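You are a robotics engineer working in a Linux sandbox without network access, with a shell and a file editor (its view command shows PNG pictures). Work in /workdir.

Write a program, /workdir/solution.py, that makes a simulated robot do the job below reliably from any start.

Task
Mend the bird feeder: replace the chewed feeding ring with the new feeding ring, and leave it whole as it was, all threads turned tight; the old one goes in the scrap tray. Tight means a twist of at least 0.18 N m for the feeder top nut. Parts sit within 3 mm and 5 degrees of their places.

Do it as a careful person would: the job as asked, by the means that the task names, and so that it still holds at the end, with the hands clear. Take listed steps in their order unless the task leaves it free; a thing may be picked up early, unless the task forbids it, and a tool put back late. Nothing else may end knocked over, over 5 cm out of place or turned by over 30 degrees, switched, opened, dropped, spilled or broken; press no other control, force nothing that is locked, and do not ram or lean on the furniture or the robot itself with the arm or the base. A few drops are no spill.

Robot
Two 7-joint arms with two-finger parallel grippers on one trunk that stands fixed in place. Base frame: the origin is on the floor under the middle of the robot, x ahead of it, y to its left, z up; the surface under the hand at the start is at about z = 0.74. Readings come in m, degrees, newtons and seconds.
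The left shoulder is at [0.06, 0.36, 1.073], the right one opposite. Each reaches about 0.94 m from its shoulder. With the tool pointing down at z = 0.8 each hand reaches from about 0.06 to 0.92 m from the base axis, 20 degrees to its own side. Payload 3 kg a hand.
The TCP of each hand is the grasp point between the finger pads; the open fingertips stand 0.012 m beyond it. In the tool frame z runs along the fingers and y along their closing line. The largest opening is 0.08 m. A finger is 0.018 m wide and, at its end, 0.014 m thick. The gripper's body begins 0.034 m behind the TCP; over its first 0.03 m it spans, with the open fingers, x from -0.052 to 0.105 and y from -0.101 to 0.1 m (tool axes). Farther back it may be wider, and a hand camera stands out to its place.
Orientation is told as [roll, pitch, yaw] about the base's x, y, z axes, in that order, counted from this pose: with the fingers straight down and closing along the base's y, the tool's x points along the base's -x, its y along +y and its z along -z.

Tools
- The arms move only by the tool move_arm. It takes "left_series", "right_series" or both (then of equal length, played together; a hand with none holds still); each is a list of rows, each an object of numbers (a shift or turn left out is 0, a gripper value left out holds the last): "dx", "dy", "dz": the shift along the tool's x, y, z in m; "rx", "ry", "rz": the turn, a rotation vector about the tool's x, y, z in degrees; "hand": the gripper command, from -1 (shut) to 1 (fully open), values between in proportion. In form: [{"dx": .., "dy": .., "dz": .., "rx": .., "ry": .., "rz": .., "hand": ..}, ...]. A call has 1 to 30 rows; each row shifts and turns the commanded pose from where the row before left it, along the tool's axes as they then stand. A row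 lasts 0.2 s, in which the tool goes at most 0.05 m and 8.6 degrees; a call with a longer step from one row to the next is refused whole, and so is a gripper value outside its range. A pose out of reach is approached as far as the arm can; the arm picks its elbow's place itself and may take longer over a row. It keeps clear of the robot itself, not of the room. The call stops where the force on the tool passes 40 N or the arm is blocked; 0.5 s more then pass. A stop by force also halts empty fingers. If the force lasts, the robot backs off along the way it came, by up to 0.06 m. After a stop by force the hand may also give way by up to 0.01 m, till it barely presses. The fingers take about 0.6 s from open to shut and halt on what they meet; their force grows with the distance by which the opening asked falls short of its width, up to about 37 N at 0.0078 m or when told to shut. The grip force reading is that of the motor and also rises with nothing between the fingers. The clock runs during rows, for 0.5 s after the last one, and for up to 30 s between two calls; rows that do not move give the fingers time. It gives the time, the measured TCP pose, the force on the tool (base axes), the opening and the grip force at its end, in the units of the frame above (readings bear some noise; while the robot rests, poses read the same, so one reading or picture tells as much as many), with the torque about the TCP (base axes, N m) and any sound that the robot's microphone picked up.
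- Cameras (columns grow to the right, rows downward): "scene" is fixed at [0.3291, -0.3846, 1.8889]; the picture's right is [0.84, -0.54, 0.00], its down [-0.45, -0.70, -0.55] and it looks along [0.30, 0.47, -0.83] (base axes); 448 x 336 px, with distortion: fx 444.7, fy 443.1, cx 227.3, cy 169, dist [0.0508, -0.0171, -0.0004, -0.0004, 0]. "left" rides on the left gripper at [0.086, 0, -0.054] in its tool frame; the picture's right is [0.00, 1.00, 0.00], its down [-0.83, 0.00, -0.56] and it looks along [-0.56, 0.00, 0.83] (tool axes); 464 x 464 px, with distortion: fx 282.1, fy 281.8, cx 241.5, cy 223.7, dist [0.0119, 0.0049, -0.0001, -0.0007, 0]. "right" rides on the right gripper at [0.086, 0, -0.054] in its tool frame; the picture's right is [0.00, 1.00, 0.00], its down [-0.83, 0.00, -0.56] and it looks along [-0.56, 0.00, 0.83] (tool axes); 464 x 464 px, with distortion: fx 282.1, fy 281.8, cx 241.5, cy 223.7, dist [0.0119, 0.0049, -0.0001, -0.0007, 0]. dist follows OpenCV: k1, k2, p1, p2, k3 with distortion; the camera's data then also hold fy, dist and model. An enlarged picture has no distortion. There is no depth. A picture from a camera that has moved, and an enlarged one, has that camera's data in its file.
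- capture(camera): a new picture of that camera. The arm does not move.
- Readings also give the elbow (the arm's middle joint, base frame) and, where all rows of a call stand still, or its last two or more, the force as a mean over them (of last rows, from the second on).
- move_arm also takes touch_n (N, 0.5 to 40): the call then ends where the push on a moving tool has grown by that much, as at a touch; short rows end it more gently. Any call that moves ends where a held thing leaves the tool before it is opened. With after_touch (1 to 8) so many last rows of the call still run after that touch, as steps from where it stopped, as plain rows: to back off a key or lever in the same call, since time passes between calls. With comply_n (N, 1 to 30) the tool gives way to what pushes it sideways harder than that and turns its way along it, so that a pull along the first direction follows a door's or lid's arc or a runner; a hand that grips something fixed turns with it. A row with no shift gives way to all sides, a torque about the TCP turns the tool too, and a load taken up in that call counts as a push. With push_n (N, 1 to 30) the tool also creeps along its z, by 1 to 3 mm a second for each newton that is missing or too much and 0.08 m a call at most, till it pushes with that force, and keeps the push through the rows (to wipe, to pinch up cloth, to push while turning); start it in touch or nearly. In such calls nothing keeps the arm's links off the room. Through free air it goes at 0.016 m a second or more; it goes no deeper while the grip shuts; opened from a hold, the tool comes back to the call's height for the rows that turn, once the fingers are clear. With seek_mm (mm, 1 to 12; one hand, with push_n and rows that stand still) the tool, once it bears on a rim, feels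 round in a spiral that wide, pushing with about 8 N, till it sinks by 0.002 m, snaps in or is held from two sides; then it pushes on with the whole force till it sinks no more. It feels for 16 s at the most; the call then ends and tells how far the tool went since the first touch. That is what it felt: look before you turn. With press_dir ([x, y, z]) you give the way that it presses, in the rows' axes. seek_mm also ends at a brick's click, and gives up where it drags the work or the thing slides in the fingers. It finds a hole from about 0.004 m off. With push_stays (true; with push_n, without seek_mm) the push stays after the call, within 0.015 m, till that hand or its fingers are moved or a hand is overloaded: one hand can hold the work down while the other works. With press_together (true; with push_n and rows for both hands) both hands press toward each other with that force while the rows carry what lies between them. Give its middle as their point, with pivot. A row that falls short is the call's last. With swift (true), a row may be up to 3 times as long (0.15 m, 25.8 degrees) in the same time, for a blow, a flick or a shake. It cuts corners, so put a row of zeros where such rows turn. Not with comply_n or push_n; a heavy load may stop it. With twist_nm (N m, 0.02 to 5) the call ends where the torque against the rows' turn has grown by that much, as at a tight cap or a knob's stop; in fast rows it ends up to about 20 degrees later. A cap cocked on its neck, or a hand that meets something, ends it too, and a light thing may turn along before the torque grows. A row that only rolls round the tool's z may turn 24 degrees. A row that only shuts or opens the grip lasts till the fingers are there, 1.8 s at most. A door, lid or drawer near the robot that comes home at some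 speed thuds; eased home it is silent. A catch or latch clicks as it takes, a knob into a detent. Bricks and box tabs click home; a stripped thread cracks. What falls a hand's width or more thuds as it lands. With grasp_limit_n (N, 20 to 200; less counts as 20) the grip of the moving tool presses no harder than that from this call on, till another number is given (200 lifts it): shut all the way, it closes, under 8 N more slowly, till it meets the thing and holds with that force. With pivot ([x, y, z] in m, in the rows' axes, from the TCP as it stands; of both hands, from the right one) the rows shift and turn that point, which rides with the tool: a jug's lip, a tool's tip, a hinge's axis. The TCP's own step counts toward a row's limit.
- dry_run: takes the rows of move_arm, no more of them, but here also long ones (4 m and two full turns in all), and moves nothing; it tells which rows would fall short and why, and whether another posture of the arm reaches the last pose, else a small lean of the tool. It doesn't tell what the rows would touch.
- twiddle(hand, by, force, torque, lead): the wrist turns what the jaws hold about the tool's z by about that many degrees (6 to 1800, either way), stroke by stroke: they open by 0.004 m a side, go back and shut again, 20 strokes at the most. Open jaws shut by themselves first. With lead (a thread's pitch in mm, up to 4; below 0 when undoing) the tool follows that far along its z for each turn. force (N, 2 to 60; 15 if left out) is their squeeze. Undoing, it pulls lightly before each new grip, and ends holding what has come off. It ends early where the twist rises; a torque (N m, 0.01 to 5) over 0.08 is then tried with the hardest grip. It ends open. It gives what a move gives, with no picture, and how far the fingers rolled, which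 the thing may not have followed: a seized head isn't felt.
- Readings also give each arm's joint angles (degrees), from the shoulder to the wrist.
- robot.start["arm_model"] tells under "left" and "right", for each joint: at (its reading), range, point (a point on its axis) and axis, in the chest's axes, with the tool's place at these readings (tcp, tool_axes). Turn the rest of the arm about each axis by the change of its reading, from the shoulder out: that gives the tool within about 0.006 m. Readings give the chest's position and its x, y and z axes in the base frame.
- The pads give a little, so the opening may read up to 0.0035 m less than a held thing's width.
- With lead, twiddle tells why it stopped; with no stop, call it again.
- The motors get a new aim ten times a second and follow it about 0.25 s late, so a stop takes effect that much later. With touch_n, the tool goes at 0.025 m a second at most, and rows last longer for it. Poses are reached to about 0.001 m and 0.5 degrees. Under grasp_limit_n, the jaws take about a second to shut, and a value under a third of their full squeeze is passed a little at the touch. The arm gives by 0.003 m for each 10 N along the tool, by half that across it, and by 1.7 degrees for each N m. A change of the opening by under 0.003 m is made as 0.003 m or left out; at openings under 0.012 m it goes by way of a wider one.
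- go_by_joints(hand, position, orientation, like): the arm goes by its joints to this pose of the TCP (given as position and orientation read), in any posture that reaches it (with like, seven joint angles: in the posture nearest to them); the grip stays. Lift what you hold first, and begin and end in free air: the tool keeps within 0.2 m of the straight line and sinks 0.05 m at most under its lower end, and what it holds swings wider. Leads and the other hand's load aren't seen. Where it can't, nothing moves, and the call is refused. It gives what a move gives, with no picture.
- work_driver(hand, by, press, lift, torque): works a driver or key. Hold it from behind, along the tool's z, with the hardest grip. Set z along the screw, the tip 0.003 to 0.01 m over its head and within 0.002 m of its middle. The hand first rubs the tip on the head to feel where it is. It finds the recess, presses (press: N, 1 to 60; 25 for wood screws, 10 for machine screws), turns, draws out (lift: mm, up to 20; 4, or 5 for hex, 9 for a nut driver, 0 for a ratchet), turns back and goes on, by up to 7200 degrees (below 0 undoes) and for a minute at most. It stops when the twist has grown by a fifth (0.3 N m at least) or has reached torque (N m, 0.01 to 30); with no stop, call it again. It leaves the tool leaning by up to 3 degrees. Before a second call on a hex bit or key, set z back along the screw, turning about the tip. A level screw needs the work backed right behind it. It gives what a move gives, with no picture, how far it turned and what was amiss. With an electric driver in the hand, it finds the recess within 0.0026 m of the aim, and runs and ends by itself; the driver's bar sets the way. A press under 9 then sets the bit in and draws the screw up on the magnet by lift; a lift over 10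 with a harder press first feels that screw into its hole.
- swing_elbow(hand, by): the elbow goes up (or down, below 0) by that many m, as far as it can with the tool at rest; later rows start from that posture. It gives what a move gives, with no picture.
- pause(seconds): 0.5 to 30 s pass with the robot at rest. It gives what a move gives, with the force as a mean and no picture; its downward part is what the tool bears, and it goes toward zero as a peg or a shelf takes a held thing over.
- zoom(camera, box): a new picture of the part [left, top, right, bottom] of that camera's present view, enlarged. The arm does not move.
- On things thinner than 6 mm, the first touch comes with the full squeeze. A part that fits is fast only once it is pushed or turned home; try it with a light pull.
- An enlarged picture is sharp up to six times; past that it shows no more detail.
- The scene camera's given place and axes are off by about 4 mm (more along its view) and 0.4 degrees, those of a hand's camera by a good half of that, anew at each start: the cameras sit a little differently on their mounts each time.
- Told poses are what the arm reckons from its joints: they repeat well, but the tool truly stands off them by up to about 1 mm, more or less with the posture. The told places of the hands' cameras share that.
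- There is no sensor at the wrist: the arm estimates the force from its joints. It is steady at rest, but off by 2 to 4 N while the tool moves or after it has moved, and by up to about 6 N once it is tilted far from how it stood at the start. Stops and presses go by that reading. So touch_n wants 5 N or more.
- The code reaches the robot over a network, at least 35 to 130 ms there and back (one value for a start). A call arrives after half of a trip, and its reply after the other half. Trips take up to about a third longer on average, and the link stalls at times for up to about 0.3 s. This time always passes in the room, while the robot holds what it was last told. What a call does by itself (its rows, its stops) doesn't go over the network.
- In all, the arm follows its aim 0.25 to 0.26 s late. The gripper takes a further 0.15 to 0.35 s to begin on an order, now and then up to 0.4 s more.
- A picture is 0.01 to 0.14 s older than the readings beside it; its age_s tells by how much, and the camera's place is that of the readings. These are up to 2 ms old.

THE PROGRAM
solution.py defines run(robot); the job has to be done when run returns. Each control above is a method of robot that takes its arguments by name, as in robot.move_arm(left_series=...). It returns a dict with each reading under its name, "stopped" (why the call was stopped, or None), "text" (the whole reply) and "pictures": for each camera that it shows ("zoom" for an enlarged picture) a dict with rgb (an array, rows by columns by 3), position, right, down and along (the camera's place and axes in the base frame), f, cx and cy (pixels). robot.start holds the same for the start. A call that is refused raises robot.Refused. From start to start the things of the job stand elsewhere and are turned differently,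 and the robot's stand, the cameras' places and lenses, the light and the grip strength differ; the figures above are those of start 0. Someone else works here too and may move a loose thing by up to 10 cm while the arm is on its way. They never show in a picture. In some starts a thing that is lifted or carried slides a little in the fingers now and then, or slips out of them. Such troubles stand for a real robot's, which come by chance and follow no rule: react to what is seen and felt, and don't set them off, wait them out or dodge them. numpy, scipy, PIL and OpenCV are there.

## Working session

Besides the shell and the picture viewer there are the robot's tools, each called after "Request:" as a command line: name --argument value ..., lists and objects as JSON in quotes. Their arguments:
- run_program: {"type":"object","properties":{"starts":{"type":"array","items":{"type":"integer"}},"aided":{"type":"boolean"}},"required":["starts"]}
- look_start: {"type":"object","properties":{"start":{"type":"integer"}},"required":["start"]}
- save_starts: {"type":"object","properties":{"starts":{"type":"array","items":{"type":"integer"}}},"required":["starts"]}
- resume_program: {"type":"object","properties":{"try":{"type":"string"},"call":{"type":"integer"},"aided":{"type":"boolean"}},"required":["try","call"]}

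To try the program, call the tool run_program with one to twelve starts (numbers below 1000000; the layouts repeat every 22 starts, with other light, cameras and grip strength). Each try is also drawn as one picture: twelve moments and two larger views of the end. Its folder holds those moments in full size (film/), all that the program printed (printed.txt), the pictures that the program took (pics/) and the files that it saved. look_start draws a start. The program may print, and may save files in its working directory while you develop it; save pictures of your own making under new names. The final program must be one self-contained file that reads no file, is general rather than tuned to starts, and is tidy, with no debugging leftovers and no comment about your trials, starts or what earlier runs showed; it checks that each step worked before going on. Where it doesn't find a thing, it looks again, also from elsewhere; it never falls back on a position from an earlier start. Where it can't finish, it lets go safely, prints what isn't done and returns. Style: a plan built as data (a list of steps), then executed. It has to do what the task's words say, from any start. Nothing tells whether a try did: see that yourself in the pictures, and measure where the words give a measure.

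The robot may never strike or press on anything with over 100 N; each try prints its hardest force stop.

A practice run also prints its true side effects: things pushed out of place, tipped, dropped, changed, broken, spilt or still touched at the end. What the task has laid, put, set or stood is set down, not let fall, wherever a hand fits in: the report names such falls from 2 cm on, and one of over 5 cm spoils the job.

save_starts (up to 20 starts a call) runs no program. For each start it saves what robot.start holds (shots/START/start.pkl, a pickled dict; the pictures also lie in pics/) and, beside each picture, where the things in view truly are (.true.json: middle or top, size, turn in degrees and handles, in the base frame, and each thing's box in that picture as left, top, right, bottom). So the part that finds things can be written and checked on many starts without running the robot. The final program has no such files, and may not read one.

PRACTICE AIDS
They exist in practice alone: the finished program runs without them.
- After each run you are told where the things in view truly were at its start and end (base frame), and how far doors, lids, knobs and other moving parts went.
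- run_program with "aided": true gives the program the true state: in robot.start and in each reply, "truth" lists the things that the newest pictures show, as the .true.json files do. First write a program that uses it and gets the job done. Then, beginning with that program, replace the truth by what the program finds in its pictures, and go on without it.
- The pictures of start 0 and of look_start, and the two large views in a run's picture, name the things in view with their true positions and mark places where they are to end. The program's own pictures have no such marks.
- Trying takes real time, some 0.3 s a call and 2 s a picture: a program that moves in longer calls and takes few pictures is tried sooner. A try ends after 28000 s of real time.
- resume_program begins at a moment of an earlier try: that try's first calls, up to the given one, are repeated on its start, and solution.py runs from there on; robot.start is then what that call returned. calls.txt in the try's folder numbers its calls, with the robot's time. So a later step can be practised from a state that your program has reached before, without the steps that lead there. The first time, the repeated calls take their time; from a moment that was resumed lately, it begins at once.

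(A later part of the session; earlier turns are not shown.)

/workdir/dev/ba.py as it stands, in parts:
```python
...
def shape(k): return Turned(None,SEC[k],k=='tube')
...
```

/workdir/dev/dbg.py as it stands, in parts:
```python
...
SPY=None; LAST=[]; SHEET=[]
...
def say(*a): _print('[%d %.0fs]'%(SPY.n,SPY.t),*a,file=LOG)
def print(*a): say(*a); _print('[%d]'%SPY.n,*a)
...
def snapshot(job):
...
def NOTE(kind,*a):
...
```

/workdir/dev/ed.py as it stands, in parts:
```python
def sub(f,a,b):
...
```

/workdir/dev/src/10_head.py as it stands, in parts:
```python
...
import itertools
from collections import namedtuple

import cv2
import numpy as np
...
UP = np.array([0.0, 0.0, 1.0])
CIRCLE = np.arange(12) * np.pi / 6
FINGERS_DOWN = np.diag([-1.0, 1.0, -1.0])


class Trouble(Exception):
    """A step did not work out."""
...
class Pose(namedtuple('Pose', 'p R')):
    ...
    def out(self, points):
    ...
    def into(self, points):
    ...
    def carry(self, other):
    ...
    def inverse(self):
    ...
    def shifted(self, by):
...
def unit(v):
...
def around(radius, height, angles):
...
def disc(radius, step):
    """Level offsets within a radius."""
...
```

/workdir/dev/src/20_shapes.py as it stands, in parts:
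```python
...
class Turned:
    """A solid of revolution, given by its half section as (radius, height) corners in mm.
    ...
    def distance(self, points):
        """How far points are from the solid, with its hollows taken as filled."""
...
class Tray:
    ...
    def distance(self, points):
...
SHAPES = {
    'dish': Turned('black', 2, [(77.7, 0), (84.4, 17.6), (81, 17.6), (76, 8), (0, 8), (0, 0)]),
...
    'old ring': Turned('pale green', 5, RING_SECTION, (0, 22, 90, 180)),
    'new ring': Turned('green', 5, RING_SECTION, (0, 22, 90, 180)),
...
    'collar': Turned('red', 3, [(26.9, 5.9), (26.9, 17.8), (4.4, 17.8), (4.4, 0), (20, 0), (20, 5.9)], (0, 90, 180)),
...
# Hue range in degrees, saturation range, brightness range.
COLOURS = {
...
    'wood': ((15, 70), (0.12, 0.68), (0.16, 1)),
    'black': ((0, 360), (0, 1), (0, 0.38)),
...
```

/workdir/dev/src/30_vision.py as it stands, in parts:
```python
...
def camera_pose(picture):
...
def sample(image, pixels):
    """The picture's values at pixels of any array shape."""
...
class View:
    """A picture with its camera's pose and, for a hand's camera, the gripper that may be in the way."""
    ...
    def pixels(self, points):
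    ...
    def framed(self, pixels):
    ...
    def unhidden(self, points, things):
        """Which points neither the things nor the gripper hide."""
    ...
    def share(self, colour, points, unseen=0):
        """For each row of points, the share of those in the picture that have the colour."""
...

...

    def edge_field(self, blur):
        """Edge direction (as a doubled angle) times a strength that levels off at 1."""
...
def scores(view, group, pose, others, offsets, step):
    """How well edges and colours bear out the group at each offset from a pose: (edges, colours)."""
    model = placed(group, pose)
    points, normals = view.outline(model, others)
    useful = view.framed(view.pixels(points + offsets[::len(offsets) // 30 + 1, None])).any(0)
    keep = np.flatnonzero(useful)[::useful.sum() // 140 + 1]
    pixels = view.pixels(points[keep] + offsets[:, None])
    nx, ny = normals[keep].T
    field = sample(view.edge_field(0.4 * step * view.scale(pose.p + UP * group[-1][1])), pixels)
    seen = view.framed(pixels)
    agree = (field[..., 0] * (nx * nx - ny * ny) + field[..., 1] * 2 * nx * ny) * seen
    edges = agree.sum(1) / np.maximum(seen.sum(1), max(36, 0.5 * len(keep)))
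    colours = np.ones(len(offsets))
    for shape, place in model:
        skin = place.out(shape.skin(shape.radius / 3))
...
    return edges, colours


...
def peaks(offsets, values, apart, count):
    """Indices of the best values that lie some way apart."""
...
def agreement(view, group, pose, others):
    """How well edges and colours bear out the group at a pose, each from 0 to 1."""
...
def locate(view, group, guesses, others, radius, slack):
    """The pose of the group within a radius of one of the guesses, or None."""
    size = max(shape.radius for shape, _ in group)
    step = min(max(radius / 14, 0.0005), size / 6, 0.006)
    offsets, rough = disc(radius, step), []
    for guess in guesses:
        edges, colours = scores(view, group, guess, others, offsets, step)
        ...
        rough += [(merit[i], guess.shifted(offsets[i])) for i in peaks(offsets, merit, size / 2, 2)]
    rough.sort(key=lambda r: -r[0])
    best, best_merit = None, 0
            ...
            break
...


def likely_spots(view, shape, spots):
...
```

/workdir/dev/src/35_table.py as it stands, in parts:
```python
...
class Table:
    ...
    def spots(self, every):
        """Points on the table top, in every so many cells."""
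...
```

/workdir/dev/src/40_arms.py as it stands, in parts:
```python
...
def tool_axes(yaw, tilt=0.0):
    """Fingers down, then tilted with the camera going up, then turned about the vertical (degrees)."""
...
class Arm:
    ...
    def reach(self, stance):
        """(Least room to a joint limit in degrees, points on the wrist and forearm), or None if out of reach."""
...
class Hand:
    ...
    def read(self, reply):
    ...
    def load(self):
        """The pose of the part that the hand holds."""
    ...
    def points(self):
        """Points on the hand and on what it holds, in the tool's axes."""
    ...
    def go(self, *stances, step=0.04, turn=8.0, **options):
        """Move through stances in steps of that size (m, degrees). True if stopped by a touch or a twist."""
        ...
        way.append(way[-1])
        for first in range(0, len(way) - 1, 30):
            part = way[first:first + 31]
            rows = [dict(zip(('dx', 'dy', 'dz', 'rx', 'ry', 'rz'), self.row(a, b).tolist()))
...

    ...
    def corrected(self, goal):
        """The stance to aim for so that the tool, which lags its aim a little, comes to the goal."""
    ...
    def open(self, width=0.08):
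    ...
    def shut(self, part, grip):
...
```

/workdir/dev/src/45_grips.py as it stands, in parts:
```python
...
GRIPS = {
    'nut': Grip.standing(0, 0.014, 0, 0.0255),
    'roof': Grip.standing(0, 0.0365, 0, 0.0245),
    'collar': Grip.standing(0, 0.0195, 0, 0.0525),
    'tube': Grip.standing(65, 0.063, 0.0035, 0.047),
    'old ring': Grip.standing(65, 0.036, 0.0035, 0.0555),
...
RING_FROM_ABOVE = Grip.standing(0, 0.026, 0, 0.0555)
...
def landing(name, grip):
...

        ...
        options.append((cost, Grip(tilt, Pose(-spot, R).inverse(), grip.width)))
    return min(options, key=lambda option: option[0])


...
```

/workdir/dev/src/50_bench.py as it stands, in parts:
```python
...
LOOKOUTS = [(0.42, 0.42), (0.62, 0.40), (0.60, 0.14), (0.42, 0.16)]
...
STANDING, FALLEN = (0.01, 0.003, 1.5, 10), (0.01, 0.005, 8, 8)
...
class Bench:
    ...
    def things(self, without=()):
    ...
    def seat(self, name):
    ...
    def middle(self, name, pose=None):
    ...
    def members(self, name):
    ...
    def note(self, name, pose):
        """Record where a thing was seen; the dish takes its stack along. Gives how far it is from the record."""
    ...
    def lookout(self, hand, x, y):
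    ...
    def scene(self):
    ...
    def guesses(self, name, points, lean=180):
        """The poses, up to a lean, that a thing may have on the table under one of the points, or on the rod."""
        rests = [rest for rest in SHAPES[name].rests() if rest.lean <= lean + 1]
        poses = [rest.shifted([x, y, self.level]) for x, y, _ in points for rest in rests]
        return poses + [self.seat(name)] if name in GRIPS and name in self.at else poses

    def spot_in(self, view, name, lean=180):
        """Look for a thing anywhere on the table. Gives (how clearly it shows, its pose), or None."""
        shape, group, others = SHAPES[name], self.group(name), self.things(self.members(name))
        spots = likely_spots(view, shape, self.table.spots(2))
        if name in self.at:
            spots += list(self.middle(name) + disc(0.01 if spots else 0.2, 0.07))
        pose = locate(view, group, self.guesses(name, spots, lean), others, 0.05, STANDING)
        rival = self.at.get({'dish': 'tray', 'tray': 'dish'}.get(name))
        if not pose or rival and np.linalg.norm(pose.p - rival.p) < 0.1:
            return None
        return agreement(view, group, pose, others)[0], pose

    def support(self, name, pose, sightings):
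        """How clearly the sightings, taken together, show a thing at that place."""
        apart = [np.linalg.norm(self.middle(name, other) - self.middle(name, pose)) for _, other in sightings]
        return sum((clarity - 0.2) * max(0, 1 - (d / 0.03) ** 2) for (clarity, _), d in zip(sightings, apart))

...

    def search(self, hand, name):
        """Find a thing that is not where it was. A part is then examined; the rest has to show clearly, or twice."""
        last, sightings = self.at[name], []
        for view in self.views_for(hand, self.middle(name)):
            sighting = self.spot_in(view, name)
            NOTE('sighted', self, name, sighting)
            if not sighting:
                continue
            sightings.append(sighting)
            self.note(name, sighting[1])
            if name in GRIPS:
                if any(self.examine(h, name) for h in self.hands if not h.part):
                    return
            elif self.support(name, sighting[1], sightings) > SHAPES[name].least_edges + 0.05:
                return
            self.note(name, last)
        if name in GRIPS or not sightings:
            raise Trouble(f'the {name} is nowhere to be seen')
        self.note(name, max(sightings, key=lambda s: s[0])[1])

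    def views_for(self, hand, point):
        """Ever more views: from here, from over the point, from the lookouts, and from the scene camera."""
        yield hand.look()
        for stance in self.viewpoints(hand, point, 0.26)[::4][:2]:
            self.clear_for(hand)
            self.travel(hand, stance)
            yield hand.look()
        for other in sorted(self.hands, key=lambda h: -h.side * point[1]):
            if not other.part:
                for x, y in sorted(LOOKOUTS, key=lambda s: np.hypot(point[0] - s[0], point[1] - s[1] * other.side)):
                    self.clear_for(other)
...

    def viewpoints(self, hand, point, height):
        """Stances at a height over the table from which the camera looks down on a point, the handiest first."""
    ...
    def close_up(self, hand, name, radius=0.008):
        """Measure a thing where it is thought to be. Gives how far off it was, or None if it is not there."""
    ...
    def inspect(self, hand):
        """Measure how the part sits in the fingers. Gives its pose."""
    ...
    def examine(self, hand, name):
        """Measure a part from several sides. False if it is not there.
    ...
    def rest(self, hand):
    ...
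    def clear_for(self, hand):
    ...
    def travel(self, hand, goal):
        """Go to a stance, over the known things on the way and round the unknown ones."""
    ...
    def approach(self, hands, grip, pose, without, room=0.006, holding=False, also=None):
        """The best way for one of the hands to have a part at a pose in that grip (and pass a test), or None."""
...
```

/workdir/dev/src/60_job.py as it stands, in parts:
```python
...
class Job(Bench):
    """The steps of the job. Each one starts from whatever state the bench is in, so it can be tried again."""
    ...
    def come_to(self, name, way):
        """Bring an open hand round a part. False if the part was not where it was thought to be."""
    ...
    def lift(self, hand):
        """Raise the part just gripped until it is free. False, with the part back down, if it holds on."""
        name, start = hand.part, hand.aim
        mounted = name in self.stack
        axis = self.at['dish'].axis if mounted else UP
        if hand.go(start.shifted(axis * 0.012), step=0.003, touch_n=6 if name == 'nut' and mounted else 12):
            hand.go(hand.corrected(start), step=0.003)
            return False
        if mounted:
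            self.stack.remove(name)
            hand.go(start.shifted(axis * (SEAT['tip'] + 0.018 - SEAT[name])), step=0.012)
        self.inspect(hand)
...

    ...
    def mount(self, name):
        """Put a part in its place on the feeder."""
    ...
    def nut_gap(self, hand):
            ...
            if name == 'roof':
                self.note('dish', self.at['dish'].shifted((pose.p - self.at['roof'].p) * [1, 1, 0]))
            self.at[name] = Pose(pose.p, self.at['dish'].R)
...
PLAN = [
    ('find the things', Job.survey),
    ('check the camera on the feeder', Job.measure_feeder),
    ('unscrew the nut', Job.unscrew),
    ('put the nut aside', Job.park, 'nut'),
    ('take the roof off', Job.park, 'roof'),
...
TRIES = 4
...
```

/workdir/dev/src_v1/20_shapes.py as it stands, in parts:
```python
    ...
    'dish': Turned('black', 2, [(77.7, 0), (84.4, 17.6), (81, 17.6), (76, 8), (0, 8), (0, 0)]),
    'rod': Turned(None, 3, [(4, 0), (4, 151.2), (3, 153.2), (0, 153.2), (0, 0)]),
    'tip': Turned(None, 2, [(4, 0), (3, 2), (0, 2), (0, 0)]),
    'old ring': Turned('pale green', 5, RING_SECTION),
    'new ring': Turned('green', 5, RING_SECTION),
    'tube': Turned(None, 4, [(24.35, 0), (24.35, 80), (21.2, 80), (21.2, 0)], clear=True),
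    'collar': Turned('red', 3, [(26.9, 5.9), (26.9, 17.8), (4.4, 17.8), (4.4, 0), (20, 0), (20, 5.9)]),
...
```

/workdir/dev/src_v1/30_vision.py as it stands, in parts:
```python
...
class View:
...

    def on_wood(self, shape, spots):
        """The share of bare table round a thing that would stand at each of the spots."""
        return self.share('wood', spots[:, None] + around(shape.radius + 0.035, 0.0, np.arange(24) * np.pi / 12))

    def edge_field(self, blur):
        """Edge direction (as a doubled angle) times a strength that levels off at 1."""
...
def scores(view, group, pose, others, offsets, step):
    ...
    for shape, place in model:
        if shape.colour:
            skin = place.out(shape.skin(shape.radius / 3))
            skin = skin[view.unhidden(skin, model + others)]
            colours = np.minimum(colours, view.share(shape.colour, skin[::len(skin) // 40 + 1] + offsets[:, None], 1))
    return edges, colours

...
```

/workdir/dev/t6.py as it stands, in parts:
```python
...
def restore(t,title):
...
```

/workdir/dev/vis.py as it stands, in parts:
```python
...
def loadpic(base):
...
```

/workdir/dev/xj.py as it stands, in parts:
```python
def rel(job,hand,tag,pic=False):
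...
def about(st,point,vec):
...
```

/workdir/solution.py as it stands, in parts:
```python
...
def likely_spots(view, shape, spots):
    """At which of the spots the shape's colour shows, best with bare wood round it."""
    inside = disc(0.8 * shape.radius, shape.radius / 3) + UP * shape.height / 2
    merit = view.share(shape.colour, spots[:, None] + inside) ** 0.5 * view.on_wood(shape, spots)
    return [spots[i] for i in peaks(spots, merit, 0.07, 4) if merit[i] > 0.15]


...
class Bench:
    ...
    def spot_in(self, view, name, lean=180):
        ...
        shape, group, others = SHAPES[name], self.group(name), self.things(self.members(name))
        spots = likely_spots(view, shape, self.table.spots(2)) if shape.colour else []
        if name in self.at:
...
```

```bash
cd /workdir/dev; python - <<'E'
from ed import sub
sub('30_vision.py','''    def on_wood(self, shape, spots):
        """The share of bare table round a thing that would stand at each of the spots."""
        return self.share('wood', spots[:, None] + around(shape.radius + 0.035, 0.0, np.arange(24) * np.pi / 12))

''','''    def contrast(self, points, others):
        """For each row of points, how much their hue differs from that at a row of others, from 0 to 1."""
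        here, there = (np.median(sample(self.tone, self.pixels(p)), axis=1) for p in (points, others))
        gap = np.ptp(here - there, axis=1)
        return gap ** 2 / (gap ** 2 + 0.12 ** 2)

''')
sub('30_vision.py','''    """At which of the spots the shape's colour shows, best with bare wood round it."""
    inside = disc(0.8 * shape.radius, shape.radius / 3) + UP * shape.height / 2
    merit = view.share(shape.colour, spots[:, None] + inside) ** 0.5 * view.on_wood(shape, spots)
    return [spots[i] for i in peaks(spots, merit, 0.07, 4) if merit[i] > 0.15]
''','''    """At which of the spots something of the shape's colour stands out, best with bare wood round it."""
    inside = spots[:, None] + disc(0.8 * shape.radius, shape.radius / 3) + UP * shape.height / 2
    outside = spots[:, None] + around(shape.radius + 0.03, 0.0, np.arange(24) * np.pi / 12)
    merit = view.share(shape.colour, inside) ** 0.5 * view.share('wood', outside) * view.contrast(inside, outside)
    return [spots[i] for i in peaks(spots, merit, 0.06, 5) if merit[i] > 0.12]
''')
sub('30_vision.py','''        if shape.colour:
            skin = place.out(shape.skin(shape.radius / 3))
            skin = skin[view.unhidden(skin, model + others)]
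            colours = np.minimum(colours, view.share(shape.colour, skin[::len(skin) // 40 + 1] + offsets[:, None], 1))
''','''        skin = place.out(shape.skin(shape.radius / 3))
        shows = view.unhidden(skin, model + others)
        if shows.mean() > 0.15 or len(model) == 1:
            skin = skin[shows][::shows.sum() // 40 + 1]
            colours = np.minimum(colours, view.share(shape.colour, skin + offsets[:, None], 1))
''')
sub('20_shapes.py',"'rod': Turned(None,","'rod': Turned('any',")
sub('20_shapes.py',"'tip': Turned(None,","'tip': Turned('any',")
sub('20_shapes.py',"'tube': Turned(None,","'tube': Turned('any',")
sub('20_shapes.py',"COLOURS = {\n","COLOURS = {\n    'any': ((0, 360), (0, 1), (0, 1)),\n")
sub('50_bench.py',"spots = likely_spots(view, shape, self.table.spots(2)) if shape.colour else []","spots = likely_spots(view, shape, self.table.spots(2))")
E
cat > t7.py <<'E'
from t6 import *
job=restore('024_start17','screw the nut')
import glob
for f in sorted(glob.glob('/workdir/runs/024_start17/pics/[34]*.json')):
    if 'zoom' in f or int(f.split('/')[-1][:3]) not in range(320,460): continue
    p=loadpic(f[:-5]); name=f.split('_')[-1][:-5]
    h=next((h for h in job.hands if h.name==name),None)
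    tool=h and camera_pose(p).carry(h.mount.inverse())
    v=View(p,h and h.mount_error,tool,0.08)
    t=time.time(); sp=likely_spots(v,SHAPES['nut'],job.table.spots(2)); s=job.spot_in(v,'nut')
    print(f[-14:],v.framed(v.pixels(np.array([0.398,-0.007,0.75]))),np.round(sp,2)[:,:2].tolist() if sp else [],s and (round(s[0],2),s[1].p,round(s[1].lean)),'%.1fs'%(time.time()-t))
E
python t7.py
```

```text
/324_left.json True [[0.4, -0.02], [0.79, -0.1], [0.57, -0.19], [0.68, -0.1], [0.37, -0.09]] (np.float64(0.76), array([ 0.4033, -0.0174,  0.741 ]), 1) 2.1s
/326_left.json True [[0.67, 0.05], [0.41, -0.01], [0.69, 0.14], [0.62, 0.01], [0.59, 0.18]] (np.float64(0.81), array([ 0.3985, -0.0076,  0.7411]), 0) 2.1s
/348_left.json False [[0.65, 0.0], [0.58, -0.21], [0.89, -0.52], [0.59, -0.03], [0.38, -0.04]] (np.float64(0.46), array([ 0.9161, -0.5224,  0.7546]), 90) 2.4s
351_right.json True [[0.67, 0.05], [0.41, -0.01], [0.62, 0.01], [0.68, 0.16], [0.58, 0.18]] (np.float64(0.82), array([ 0.3976, -0.012 ,  0.7633]), 180) 2.5s
373_right.json False [[0.62, 0.1], [0.58, -0.21], [0.89, -0.52], [0.6, 0.03], [0.65, -0.15]] (np.float64(0.41), array([0.614 , 0.0917, 0.741 ]), 0) 2.4s
394_right.json False [[0.58, -0.22], [1.04, -0.51], [0.65, -0.31], [1.07, -0.23], [1.07, -0.42]] (np.float64(0.37), array([ 0.5811, -0.2571,  0.7546]), 90) 2.6s
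396_right.json False [[0.58, -0.23], [1.06, -0.22], [0.62, -0.31], [0.97, -0.18], [1.01, 0.03]] (np.float64(0.56), array([ 0.9944, -0.179 ,  0.7545]), 90) 2.5s
/399_left.json True [[0.68, -0.05], [0.4, -0.01], [0.55, -0.07], [0.67, 0.05], [0.62, -0.08]] (np.float64(0.76), array([ 0.396 , -0.0056,  0.7636]), 180) 2.2s
/421_left.json False [[0.62, 0.0], [0.58, -0.07], [0.59, 0.06], [0.49, 0.13], [0.52, -0.11]] (np.float64(0.55), array([0.5236, 0.0522, 0.8912]), 0) 2.2s
/442_left.json False [[0.47, 0.11], [0.47, 0.49], [0.38, 0.64], [0.79, 0.4], [1.07, 0.65]] None 2.6s
/444_left.json False [[1.07, 0.59], [0.97, 0.64], [0.8, 0.38], [1.08, 0.53], [0.93, 0.71]] (np.float64(0.42), array([0.9453, 0.7565, 0.7638]), 180) 2.4s
454_scene.json True [[0.4, 0.0], [0.93, -0.5], [0.68, -0.33], [0.5, -0.03], [1.01, -0.5]] (np.float64(0.63), array([0.3974, 0.0071, 0.764 ]), 180) 2.3s
/457_left.json True [[0.4, -0.02], [0.57, -0.19], [0.79, -0.1], [0.43, -0.09], [0.69, -0.1]] (np.float64(0.83), array([ 0.398 , -0.0078,  0.7414]), 1) 2.4s
/459_left.json True [[0.41, -0.01], [0.65, 0.04], [0.69, 0.12], [0.6, 0.18], [0.58, -0.21]] (np.float64(0.81), array([ 0.3981, -0.0101,  0.7633]), 180) 2.5s
```

```bash
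cd /workdir/dev; python - <<'E'
from ed import sub
s=open('src/50_bench.py').read()
a=s.index("    def spot_in(self"); b=s.index("    def support(self")
s=s[:a]+'''    def spot_in(self, view, name, lean=180):
        """Look for a thing anywhere on the table. Gives (how clearly it shows, its pose), or None."""
        group, others, spots = self.group(name), self.things(self.members(name)), self.table.spots(2)
        if name in self.at:
            spots = likely_spots(view, SHAPES[name], spots[self.table.distance(spots) > 0]) + [self.middle(name)]
        else:
            spots = likely_spots(view, SHAPES[name], spots)
        poses = [locate(view, group, self.guesses(name, spots, lean), others, 0.05, STANDING)]
        if name in GRIPS and name in self.at:
            poses.append(locate(view, group, [self.seat(name)], others, 0.006, STANDING))
        rival = self.at.get({'dish': 'tray', 'tray': 'dish'}.get(name))
        poses = [pose for pose in poses if pose and not (rival and np.linalg.norm(pose.p - rival.p) < 0.1)]
        return max(((agreement(view, group, pose, others)[0], pose) for pose in poses), key=first, default=None)

'''+s[b:]
a=s.index("    def search(self"); b=s.index("    def views_for(self")
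s=s[:a]+'''    def search(self, hand, name):
        """Find a thing that is not where it was. Clear sightings are followed up at once, faint ones at the end."""
        last, faint = self.at[name], []
        for view in self.views_for(hand, self.middle(name)):
            sighting = self.spot_in(view, name)
            NOTE('sighted', self, name, sighting)
            if sighting:
                clarity, pose = sighting
                faint.append((clarity - max(0, np.linalg.norm((pose.p - last.p)[:2]) - 0.15), pose))
                if self.support(name, pose, faint) > 0.4 and self.confirm(hand, name, faint.pop()[1]):
                    return
        if not any(self.confirm(hand, name, pose) for _, pose in sorted(faint, key=first, reverse=True)[:3]):
            raise Trouble(f'the {name} is nowhere to be seen')

    def confirm(self, hand, name, pose):
        """Go and see whether a thing is at a pose, and if so, record it."""
        last = self.at[name]
        self.note(name, pose)
        if name in GRIPS:
            found = any(self.examine(h, name) for h in self.hands if not h.part)
        else:
            for stance in self.viewpoints(hand, pose.p, 0.26)[:1]:
                self.clear_for(hand)
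                self.travel(hand, stance)
            found = self.close_up(hand, name, 0.02) is not None
        if not found:
            self.note(name, last)
        return found

'''+s[b:]
open('src/50_bench.py','w').write(s)
sub('50_bench.py','''        """The poses, up to a lean, that a thing may have on the table under one of the points, or on the rod."""
        rests = [rest for rest in SHAPES[name].rests() if rest.lean <= lean + 1]
        poses = [rest.shifted([x, y, self.level]) for x, y, _ in points for rest in rests]
        return poses + [self.seat(name)] if name in GRIPS and name in self.at else poses
''','''        """The poses, up to a lean, that a thing may have on the table under one of the points."""
        rests = [rest for rest in SHAPES[name].rests() if rest.lean <= lean + 1]
        return [rest.shifted([x, y, self.level]) for x, y, _ in points for rest in rests]
''')
sub('10_head.py',"from collections import namedtuple\n","from collections import namedtuple\nfrom operator import itemgetter\n")
sub('10_head.py',"FINGERS_DOWN = np.diag([-1.0, 1.0, -1.0])\n","FINGERS_DOWN = np.diag([-1.0, 1.0, -1.0])\nfirst = itemgetter(0)\n")
sub('40_arms.py','''        for first in range(0, len(way) - 1, 30):
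            part = way[first:first + 31]''','''        for index in range(0, len(way) - 1, 30):
            part = way[index:index + 31]''')
sub('30_vision.py',"rough.sort(key=lambda r: -r[0])","rough.sort(key=first, reverse=True)")
sub('45_grips.py',"min(options, key=lambda option: option[0])","min(options, key=first)")
sub('60_job.py',"self.note('dish', self.at['dish'].shifted((pose.p - self.at['roof'].p) * [1, 1, 0]))","self.note('dish', self.at['dish'].shifted(pose.p - self.at['roof'].p))")
sub('60_job.py','''        name, start = hand.part, hand.aim
        mounted = name in self.stack
        axis = self.at['dish'].axis if mounted else UP
        if hand.go(start.shifted(axis * 0.012), step=0.003, touch_n=6 if name == 'nut' and mounted else 12):
            hand.go(hand.corrected(start), step=0.003)
            return False
''','''        name, start = hand.part, hand.aim
        mounted = name in self.stack
        axis = self.at['dish'].axis if mounted else UP
        if not mounted and self.at['dish'].into(self.middle(name))[:2] @ self.at['dish'].into(self.middle(name))[:2] < 0.12 ** 2:
            return self.work_loose(hand)
        if hand.go(start.shifted(axis * 0.012), step=0.003, touch_n=6 if name == 'nut' and mounted else 12):
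            hand.go(hand.corrected(start), step=0.003)
            return False
''')
E
cat > x4.py <<'E'
def work_loose(job,hand):
    s0=hand.aim; c=hand.load.out(UP*0.003)
    rel(job,hand,'gripped')
    s1=s0.shifted(UP*0.009); c1=c+UP*0.009
    hand.go(s1,step=0.003); rel(job,hand,'pulled')
    for amp in (15,-15,30,-30,45,-45,0):
        if hand.force[2]>-4:
            hand.go(hand.aim.shifted(UP*0.008),step=0.003); rel(job,hand,'higher')
            if hand.force[2]>-4:
                hand.go(hand.aim.shifted(UP*0.012),step=0.003); rel(job,hand,'free'); job.inspect(hand); raise SystemExit
            s1=s1.shifted(UP*0.008)
        hand.go(about(s1,c1,UP*amp),turn=6); rel(job,hand,'twist %d'%amp)
    hand.go(s0,step=0.003,touch_n=20); rel(job,hand,'back')
    hand.open(); rel(job,hand,'open'); raise SystemExit
Job.work_loose=work_loose
_ready=Job.ready_new_ring
def ready(job):
    hand=job.hands[0]; views=[job.lookout(hand,*s) for s in LOOKOUTS]+[job.scene()]
    pickle.dump(dict(views=[(v.lens,v.tool and tuple(v.tool)) for v in views],truth=SPY.truth,snap=snapshot(job)),open('views.pkl','wb'))
    name='new ring'; job.examine(hand,name) or job.search(hand,name)
    ring=job.at[name]; out=unit((ring.p-job.at['dish'].p)*[1,1,0])
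    for lim in (0.95,0.8,0.5,0):
        way=job.approach([hand],RING_FROM_ABOVE,ring,[name],0.001,also=lambda y: abs(tool_axes(y)[:,0]@out)>=lim and all(hand.arm.reach(RING_FROM_ABOVE.stance(ring,y+d)) for d in (-45,45)))
        if way: break
    say('way',way.stance.yaw,lim)
    job.come_to(name,way); hand.shut(name,way.grip)
    try: work_loose(job,hand)
    except SystemExit: pass
k=[i for i,p in enumerate(PLAN) if 'ready' in p[0]][0]
PLAN[k:]=[('get the new ring ready',ready)]; TRIES=2
E
./build.sh dev xj.py x4.py; python t7.py | cut -c1-14,100-
```

```text
/324_left.jsonoat64(0.76), array([ 0.4033, -0.0174,  0.741 ]), 1) 2.5s
/326_left.jsonat64(0.81), array([ 0.3985, -0.0076,  0.7411]), 0) 2.5s
/348_left.jsonfloat64(0.46), array([ 0.9161, -0.5224,  0.7546]), 90) 2.6s
351_right.jsonat64(0.82), array([ 0.3976, -0.012 ,  0.7633]), 180) 2.4s
373_right.jsonoat64(0.41), array([0.614 , 0.0917, 0.741 ]), 0) 2.4s
394_right.jsonp.float64(0.37), array([ 0.5811, -0.2571,  0.7546]), 90) 2.6s
396_right.json.float64(0.56), array([ 0.9944, -0.179 ,  0.7545]), 90) 2.6s
/399_left.jsonloat64(0.76), array([ 0.396 , -0.0056,  0.7636]), 180) 2.3s
/421_left.jsonoat64(0.59), array([0.5232, 0.046 , 0.8906]), 0) 2.1s
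/442_left.jsons
/444_left.jsont64(0.42), array([0.9453, 0.7565, 0.7638]), 180) 2.5s
454_scene.json64(0.63), array([0.3974, 0.0071, 0.764 ]), 180) 2.3s
/457_left.jsonoat64(0.83), array([ 0.398 , -0.0078,  0.7414]), 1) 2.5s
/459_left.jsonat64(0.81), array([ 0.3981, -0.0101,  0.7633]), 180) 2.7s
```

```bash
cd /workdir/dev && ls && wc -l src/* && cat x4.py && cat xj.py && cat build.sh
```

```text
a.txt
b.txt
ba.py
build.sh
dbg.py
e1.py
e10.py
e11.py
e12.py
e13.py
e14.py
e2.py
e3.py
e4.py
e5.py
e6.py
e7.py
e8.py
e9.py
ed.py
geo.py
kin.py
lg.py
lib.py
m.png
m2.png
m3.png
mk.sh
mkres.py
mont.py
res.py
scenes0.png
scenes1.png
sec.json
src
src_v1
t1.py
t2.py
t3.py
t4.py
t5.py
t6.py
t7.py
vis.py
x1.py
x2.py
x3.py
x4.py
xj.py
   82 src/10_head.py
  133 src/20_shapes.py
  243 src/30_vision.py
   65 src/35_table.py
  257 src/40_arms.py
   48 src/45_grips.py
  349 src/50_bench.py
  493 src/60_job.py
 1670 total
def work_loose(job,hand):
    s0=hand.aim; c=hand.load.out(UP*0.003)
    rel(job,hand,'gripped')
    s1=s0.shifted(UP*0.009); c1=c+UP*0.009
    hand.go(s1,step=0.003); rel(job,hand,'pulled')
    for amp in (15,-15,30,-30,45,-45,0):
        if hand.force[2]>-4:
            hand.go(hand.aim.shifted(UP*0.008),step=0.003); rel(job,hand,'higher')
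            if hand.force[2]>-4:
                hand.go(hand.aim.shifted(UP*0.012),step=0.003); rel(job,hand,'free'); job.inspect(hand); raise SystemExit
            s1=s1.shifted(UP*0.008)
        hand.go(about(s1,c1,UP*amp),turn=6); rel(job,hand,'twist %d'%amp)
    hand.go(s0,step=0.003,touch_n=20); rel(job,hand,'back')
    hand.open(); rel(job,hand,'open'); raise SystemExit
Job.work_loose=work_loose
_ready=Job.ready_new_ring
def ready(job):
    hand=job.hands[0]; views=[job.lookout(hand,*s) for s in LOOKOUTS]+[job.scene()]
    pickle.dump(dict(views=[(v.lens,v.tool and tuple(v.tool)) for v in views],truth=SPY.truth,snap=snapshot(job)),open('views.pkl','wb'))
    name='new ring'; job.examine(hand,name) or job.search(hand,name)
    ring=job.at[name]; out=unit((ring.p-job.at['dish'].p)*[1,1,0])
    for lim in (0.95,0.8,0.5,0):
        way=job.approach([hand],RING_FROM_ABOVE,ring,[name],0.001,also=lambda y: abs(tool_axes(y)[:,0]@out)>=lim and all(hand.arm.reach(RING_FROM_ABOVE.stance(ring,y+d)) for d in (-45,45)))
        if way: break
    say('way',way.stance.yaw,lim)
    job.come_to(name,way); hand.shut(name,way.grip)
    try: work_loose(job,hand)
    except SystemExit: pass
k=[i for i,p in enumerate(PLAN) if 'ready' in p[0]][0]
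PLAN[k:]=[('get the new ring ready',ready)]; TRIES=2
def rel(job,hand,tag,pic=False):
    v=hand.look()
    d,r=SPY.truth['bird feeder dish'],SPY.truth['new feeding ring']
    c=np.array(r['centre'])-d['centre']
    say('REL %-14s'%tag,'ring c',r['centre'],'r %.1f'%(np.hypot(*c[:2])*1000),'brg-yaw %.0f'%(np.degrees(np.arctan2(c[1],c[0]))-d['yaw']),'tilt',r['tilt'],'dyaw',r['yaw']-d['yaw'],'| dish',d['centre'],d['tilt'],d['yaw'],'| F',hand.force,'T',hand.torque,'w',hand.opening)
def grab(job,hand,grip=RING_FROM_ABOVE,flip=None):
    name='new ring'
    job.examine(hand,name)
    ring=job.at[name]; out=unit((ring.p-job.at['dish'].p)*[1,1,0]); brg=np.degrees(np.arctan2(out[1],out[0]))
    for yaw in ([brg,brg-180,brg+180] if flip is None else [brg+flip]):
        st=grip.stance(ring,yaw)
        gap=job.clearance(st.pose.out(hand_points(0.08)),[name]); say('yaw',yaw,'gap',gap,job.in_reach(hand,st,0.1))
        if gap>0.002 and job.in_reach(hand,st,0.1): break
    job.come_to(name,Approach(0,hand,grip,st))
    hand.shut(name,grip)
    return out
def about(st,point,vec):
    R=spin(np.radians(vec)); return Stance(Pose(point+R@(st.pose.p-point),R@st.pose.R),yaw_of(R@st.pose.R,st.yaw))
def hold_down(job,force=20):
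    h=job.hands[1]; dish=job.at['dish']
    to=unit((h.arm.points[0]-dish.p)*[1,1,0]); b0=np.degrees(np.arctan2(to[1],to[0]))
    h.play([{'hand':-1}],h.aim)
    for db in (0,15,-15,30):
        b=np.radians(b0+db); p=dish.p+around(0.058,0.0225,b)
        for yaw in (b0+db,b0+db+360):
            s=plain(*p,yaw,50)
            pts=s.pose.out(hand_points(0)); re=h.arm.reach(s)
            say('hold',db,yaw,re and re[0],job.clearance(pts,['dish']),pts[:,2].min(),s.pose.axis)
            if re and re[0]>3: break
        else: continue
        break
    job.travel(h,s.shifted(UP*0.03))
    h.go(s.shifted(-UP*0.006),step=0.003,touch_n=6)
    h.play([{}]*10,h.aim,push_n=force,press_dir=(-UP@h.pose.R).tolist(),push_stays=True)
    return h
def neck(job,hand,height=0.0375):
    job.examine(hand,'new ring'); ring=job.at['new ring']; out=unit((ring.p-job.at['dish'].p)*[1,1,0]); brg=np.degrees(np.arctan2(out[1],out[0]))
    grip=Grip.standing(0,height,0,0.0255)
    yaw=(brg+90+90)%180-90
    job.come_to('roof',Approach(0,hand,grip,grip.stance(job.at['roof'],yaw))); hand.shut('roof',grip)
    return out
#!/bin/bash
# build.sh dev [extra.py] | final
cd /workdir/dev
if [ "$1" = final ]; then cat src/*.py | grep -v "^ *NOTE(" > ../solution.py; else shift; cat src/*.py dbg.py "$@" > ../solution.py; fi
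python -m py_compile ../solution.py
```

```bash
cd /workdir/dev && cat src/10_head.py src/20_shapes.py
```

```text
"""Mend the bird feeder: strip it, swap the feeding ring, build it up again and tighten the nut."""
import contextlib
import copy
import itertools
from collections import namedtuple
from operator import itemgetter

import cv2
import numpy as np
from scipy.spatial.transform import Rotation

UP = np.array([0.0, 0.0, 1.0])
CIRCLE = np.arange(12) * np.pi / 6
FINGERS_DOWN = np.diag([-1.0, 1.0, -1.0])
first = itemgetter(0)


class Trouble(Exception):
    """A step did not work out."""


# ---------------------------------------------------------------- geometry

class Pose(namedtuple('Pose', 'p R')):
    """A rigid frame: its origin and its axes (as columns)."""

    def out(self, points):
        return np.asarray(points) @ self.R.T + self.p

    def into(self, points):
        return (np.asarray(points) - self.p) @ self.R

    def carry(self, other):
        return Pose(self.out(other.p), self.R @ other.R)

    def inverse(self):
        return Pose(-self.p @ self.R, self.R.T)

    def shifted(self, by):
        return Pose(self.p + by, self.R)

    @property
    def axis(self):
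        return self.R[:, 2]

    @property
    def lean(self):
        return angle(self.axis, UP)


def spin(vector):
    return Rotation.from_rotvec(vector).as_matrix()


def upright(x, y, z):
    return Pose(np.array([x, y, z], float), np.eye(3))


def unit(v):
    return v / (np.linalg.norm(v, axis=-1, keepdims=True) + 1e-12)


def angle(a, b):
    """Between two unit vectors, in degrees."""
    return np.degrees(np.arccos(np.clip(a @ b, -1, 1)))


def around(radius, height, angles):
    return np.stack(np.broadcast_arrays(radius * np.cos(angles), radius * np.sin(angles), height), -1)


def lattice(*axes):
    return np.stack(np.meshgrid(*axes, indexing='ij'), -1).reshape(-1, len(axes))


def disc(radius, step):
    """Level offsets within a radius."""
    line = np.arange(-round(radius / step), round(radius / step) + 1) * step
    points = lattice(line, line, [0.0])
    return points[np.linalg.norm(points, axis=1) <= radius + 1e-9]


# ---------------------------------------------------------------- the things

class Turned:
    """A solid of revolution, given by its half section as (radius, height) corners in mm.

    The first `rims` corners show as edges in a picture. It may come to rest at any of its `leans`.
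    """
    GRAIN = 0.00025
    least_edges = 0.33

    def __init__(self, colour, rims, section, leans=(0,), clear=False):
        self.colour, self.rims, self.leans, self.clear = colour, rims, leans, clear
        self.section = np.array(section) / 1000
        self.radius, self.height = self.section.max(0)
        self.size = np.hypot(self.radius, self.height / 2)
        body = np.zeros((int(self.height / self.GRAIN) + 4, int(self.radius / self.GRAIN) + 4), np.uint8)
        cv2.fillPoly(body, [np.round(self.section / self.GRAIN + [0, 1]).astype(np.int32)], 1)
        self.core = cv2.erode(body, np.ones((5, 5), np.uint8))
        self.sides = list(zip(self.section, np.roll(self.section, -1, axis=0)))

    def resting(self, lean, yaw=0.0):
        """Its pose when it leans that much on a level top, with its middle over the origin."""
        R = spin(UP * np.radians(yaw)) @ spin([0, np.radians(lean), 0])
        depth = np.max(self.section @ [np.hypot(*R[:2, 2]), -R[2, 2]])
        return Pose(UP * depth - R[:, 2] * [1, 1, 0] * self.height / 2, R)

    def rests(self):
        return [self.resting(lean, yaw) for lean in self.leans for yaw in range(0, 360, 20 if lean % 180 else 360)]

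    def blocks(self, points):
        """Which points lie inside the opaque material."""
        row = np.clip(points[..., 2] / self.GRAIN + 1.5, 0, self.core.shape[0] - 1).astype(int)
        col = np.clip(np.hypot(points[..., 0], points[..., 1]) / self.GRAIN + 0.5, 0, self.core.shape[1] - 1).astype(int)
        return (self.core[row, col] > 0) & (not self.clear)

    def distance(self, points):
        """How far points are from the solid, with its hollows taken as filled."""
        here = np.column_stack([np.hypot(points[:, 0], points[:, 1]), points[:, 2]])
        gap = np.full(len(here), np.inf)
        for a, b in self.sides:
            near = a + np.clip((here - a) @ (b - a) / ((b - a) @ (b - a)), 0, 1)[:, None] * (b - a)
            gap = np.minimum(gap, np.linalg.norm(np.maximum(here - near, 0), axis=1))
        return np.maximum(gap, -here[:, 1])

    def edges(self, eye):
        """Points on the rims, and on the outline as seen from the eye, with their tangents."""
        points, tangents = [], []
        for r, z in self.section[:self.rims]:
            angles = np.linspace(0, 2 * np.pi, int(np.clip(r * 1800, 24, 90)), endpoint=False)
            points.append(around(r, z, angles))
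            tangents.append(around(1.0, 0.0, angles + np.pi / 2))
        for (r0, z0), (r1, z1) in self.sides[:self.rims - 1]:
            if z1 - z0 < 0.005:
                continue
            graze = (r0 + (r1 - r0) * (eye[2] - z0) / (z1 - z0)) / (np.hypot(*eye[:2]) + 1e-9)
            for side in (-1, 1) if abs(graze) < 0.9 else ():
                bearing = np.arctan2(eye[1], eye[0]) + side * np.arccos(graze)
                a, b = around(r0, z0, bearing), around(r1, z1, bearing)
                share = np.linspace(0.1, 0.9, int(np.clip((z1 - z0) * 400, 4, 14)))[:, None]
                points.append(a + share * (b - a))
                tangents.append(np.tile(unit(b - a), (len(share), 1)))
        return np.vstack(points), np.vstack(tangents)

    def corners(self):
        return np.vstack([around(r, z, np.arange(36) * np.pi / 18) for r, z in self.section])

    def skin(self, pitch):
        """Points all over the surface, about a pitch apart."""
        points = []
        for a, b in self.sides:
            count = max(1, round(np.linalg.norm(b - a) / pitch))
            for r, z in a + (np.arange(count)[:, None] + 0.5) / count * (b - a):
                points.append(around(r, z, np.linspace(0, 2 * np.pi, int(2 * np.pi * r / pitch) + 3)[1:]))
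        return np.vstack(points)


class Tray:
    """The scrap tray: a shallow box with its long side along x."""
    colour, clear, radius, height, floor = 'steel', False, 0.085, 0.03, 0.004
    least_edges = 0.7
    half = np.array([0.064, 0.054, 0.0])

    def rests(self):
        return [Pose(np.zeros(3), spin(UP * np.radians(yaw))) for yaw in range(0, 180, 15)]

    def blocks(self, points):
        return np.zeros(points.shape[:-1], bool)

    def distance(self, points):
        return np.linalg.norm(np.maximum(np.abs(points) - self.half - UP * self.height, 0), axis=1)

    def edges(self, eye):
        run = np.linspace(-0.8, 0.8, 14)
        long, short = lattice(run, [-1, 1], [0]), lattice([-1, 1], run, [0])
        tangents = np.repeat(np.eye(3)[:2], len(long), axis=0)
        return np.vstack([long, short]) * self.half + UP * self.height, tangents

    def skin(self, pitch):
        run = np.linspace(-0.95, 0.95, int(0.13 / pitch) + 2)
        return lattice(run, run, [0]) * self.half + UP * self.height


RING_SECTION = [(28.1, 0), (28.05, 35.9), (25.8, 35.9), (24.6, 28.3), (20.3, 28.3), (20.5, 0)]
SHAPES = {
    'dish': Turned('black', 2, [(77.7, 0), (84.4, 17.6), (81, 17.6), (76, 8), (0, 8), (0, 0)]),
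    'rod': Turned('any', 3, [(4, 0), (4, 151.2), (3, 153.2), (0, 153.2), (0, 0)]),
    'tip': Turned('any', 2, [(4, 0), (3, 2), (0, 2), (0, 0)]),
    'old ring': Turned('pale green', 5, RING_SECTION, (0, 22, 90, 180)),
    'new ring': Turned('green', 5, RING_SECTION, (0, 22, 90, 180)),
    'tube': Turned('any', 4, [(24.35, 0), (24.35, 80), (21.2, 80), (21.2, 0)], (0, 90), clear=True),
    'collar': Turned('red', 3, [(26.9, 5.9), (26.9, 17.8), (4.4, 17.8), (4.4, 0), (20, 0), (20, 5.9)], (0, 90, 180)),
    'roof': Turned('copper', 6, [(71.1, 0), (71.1, 1.4), (29.4, 24.5), (12.9, 24.5), (12.9, 43.4), (4.4, 43.4),
                                 (4.4, 22), (28, 22), (68, 0)], (0, 144)),
    'nut': Turned('brass', 3, [(13.5, 0), (13.1, 15.5), (10, 20.4), (0, 23), (0, 0)], (0, 90, 180)),
    'tray': Tray(),
}
# Height of each part's foot over the foot of the dish when the feeder is whole.
SEAT = {'dish': 0.0, 'rod': 0.008, 'tip': 0.1592, 'old ring': 0.008, 'new ring': 0.008, 'tube': 0.036,
        'collar': 0.110, 'roof': 0.106, 'nut': 0.150}
# Hue range in degrees, saturation range, brightness range.
COLOURS = {
    'any': ((0, 360), (0, 1), (0, 1)),
    'wood': ((15, 70), (0.12, 0.68), (0.16, 1)),
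    'black': ((0, 360), (0, 1), (0, 0.38)),
    'steel': ((175, 275), (0.04, 0.55), (0.1, 1)),
    'green': ((85, 175), (0.35, 1), (0.04, 1)),
    'pale green': ((60, 185), (0.1, 0.75), (0.08, 1)),
    'red': ((330, 378), (0.3, 1), (0.12, 1)),
    'copper': ((3, 42), (0.3, 1), (0.12, 1)),
    'brass': ((20, 75), (0.25, 1), (0.1, 1)),
}
```

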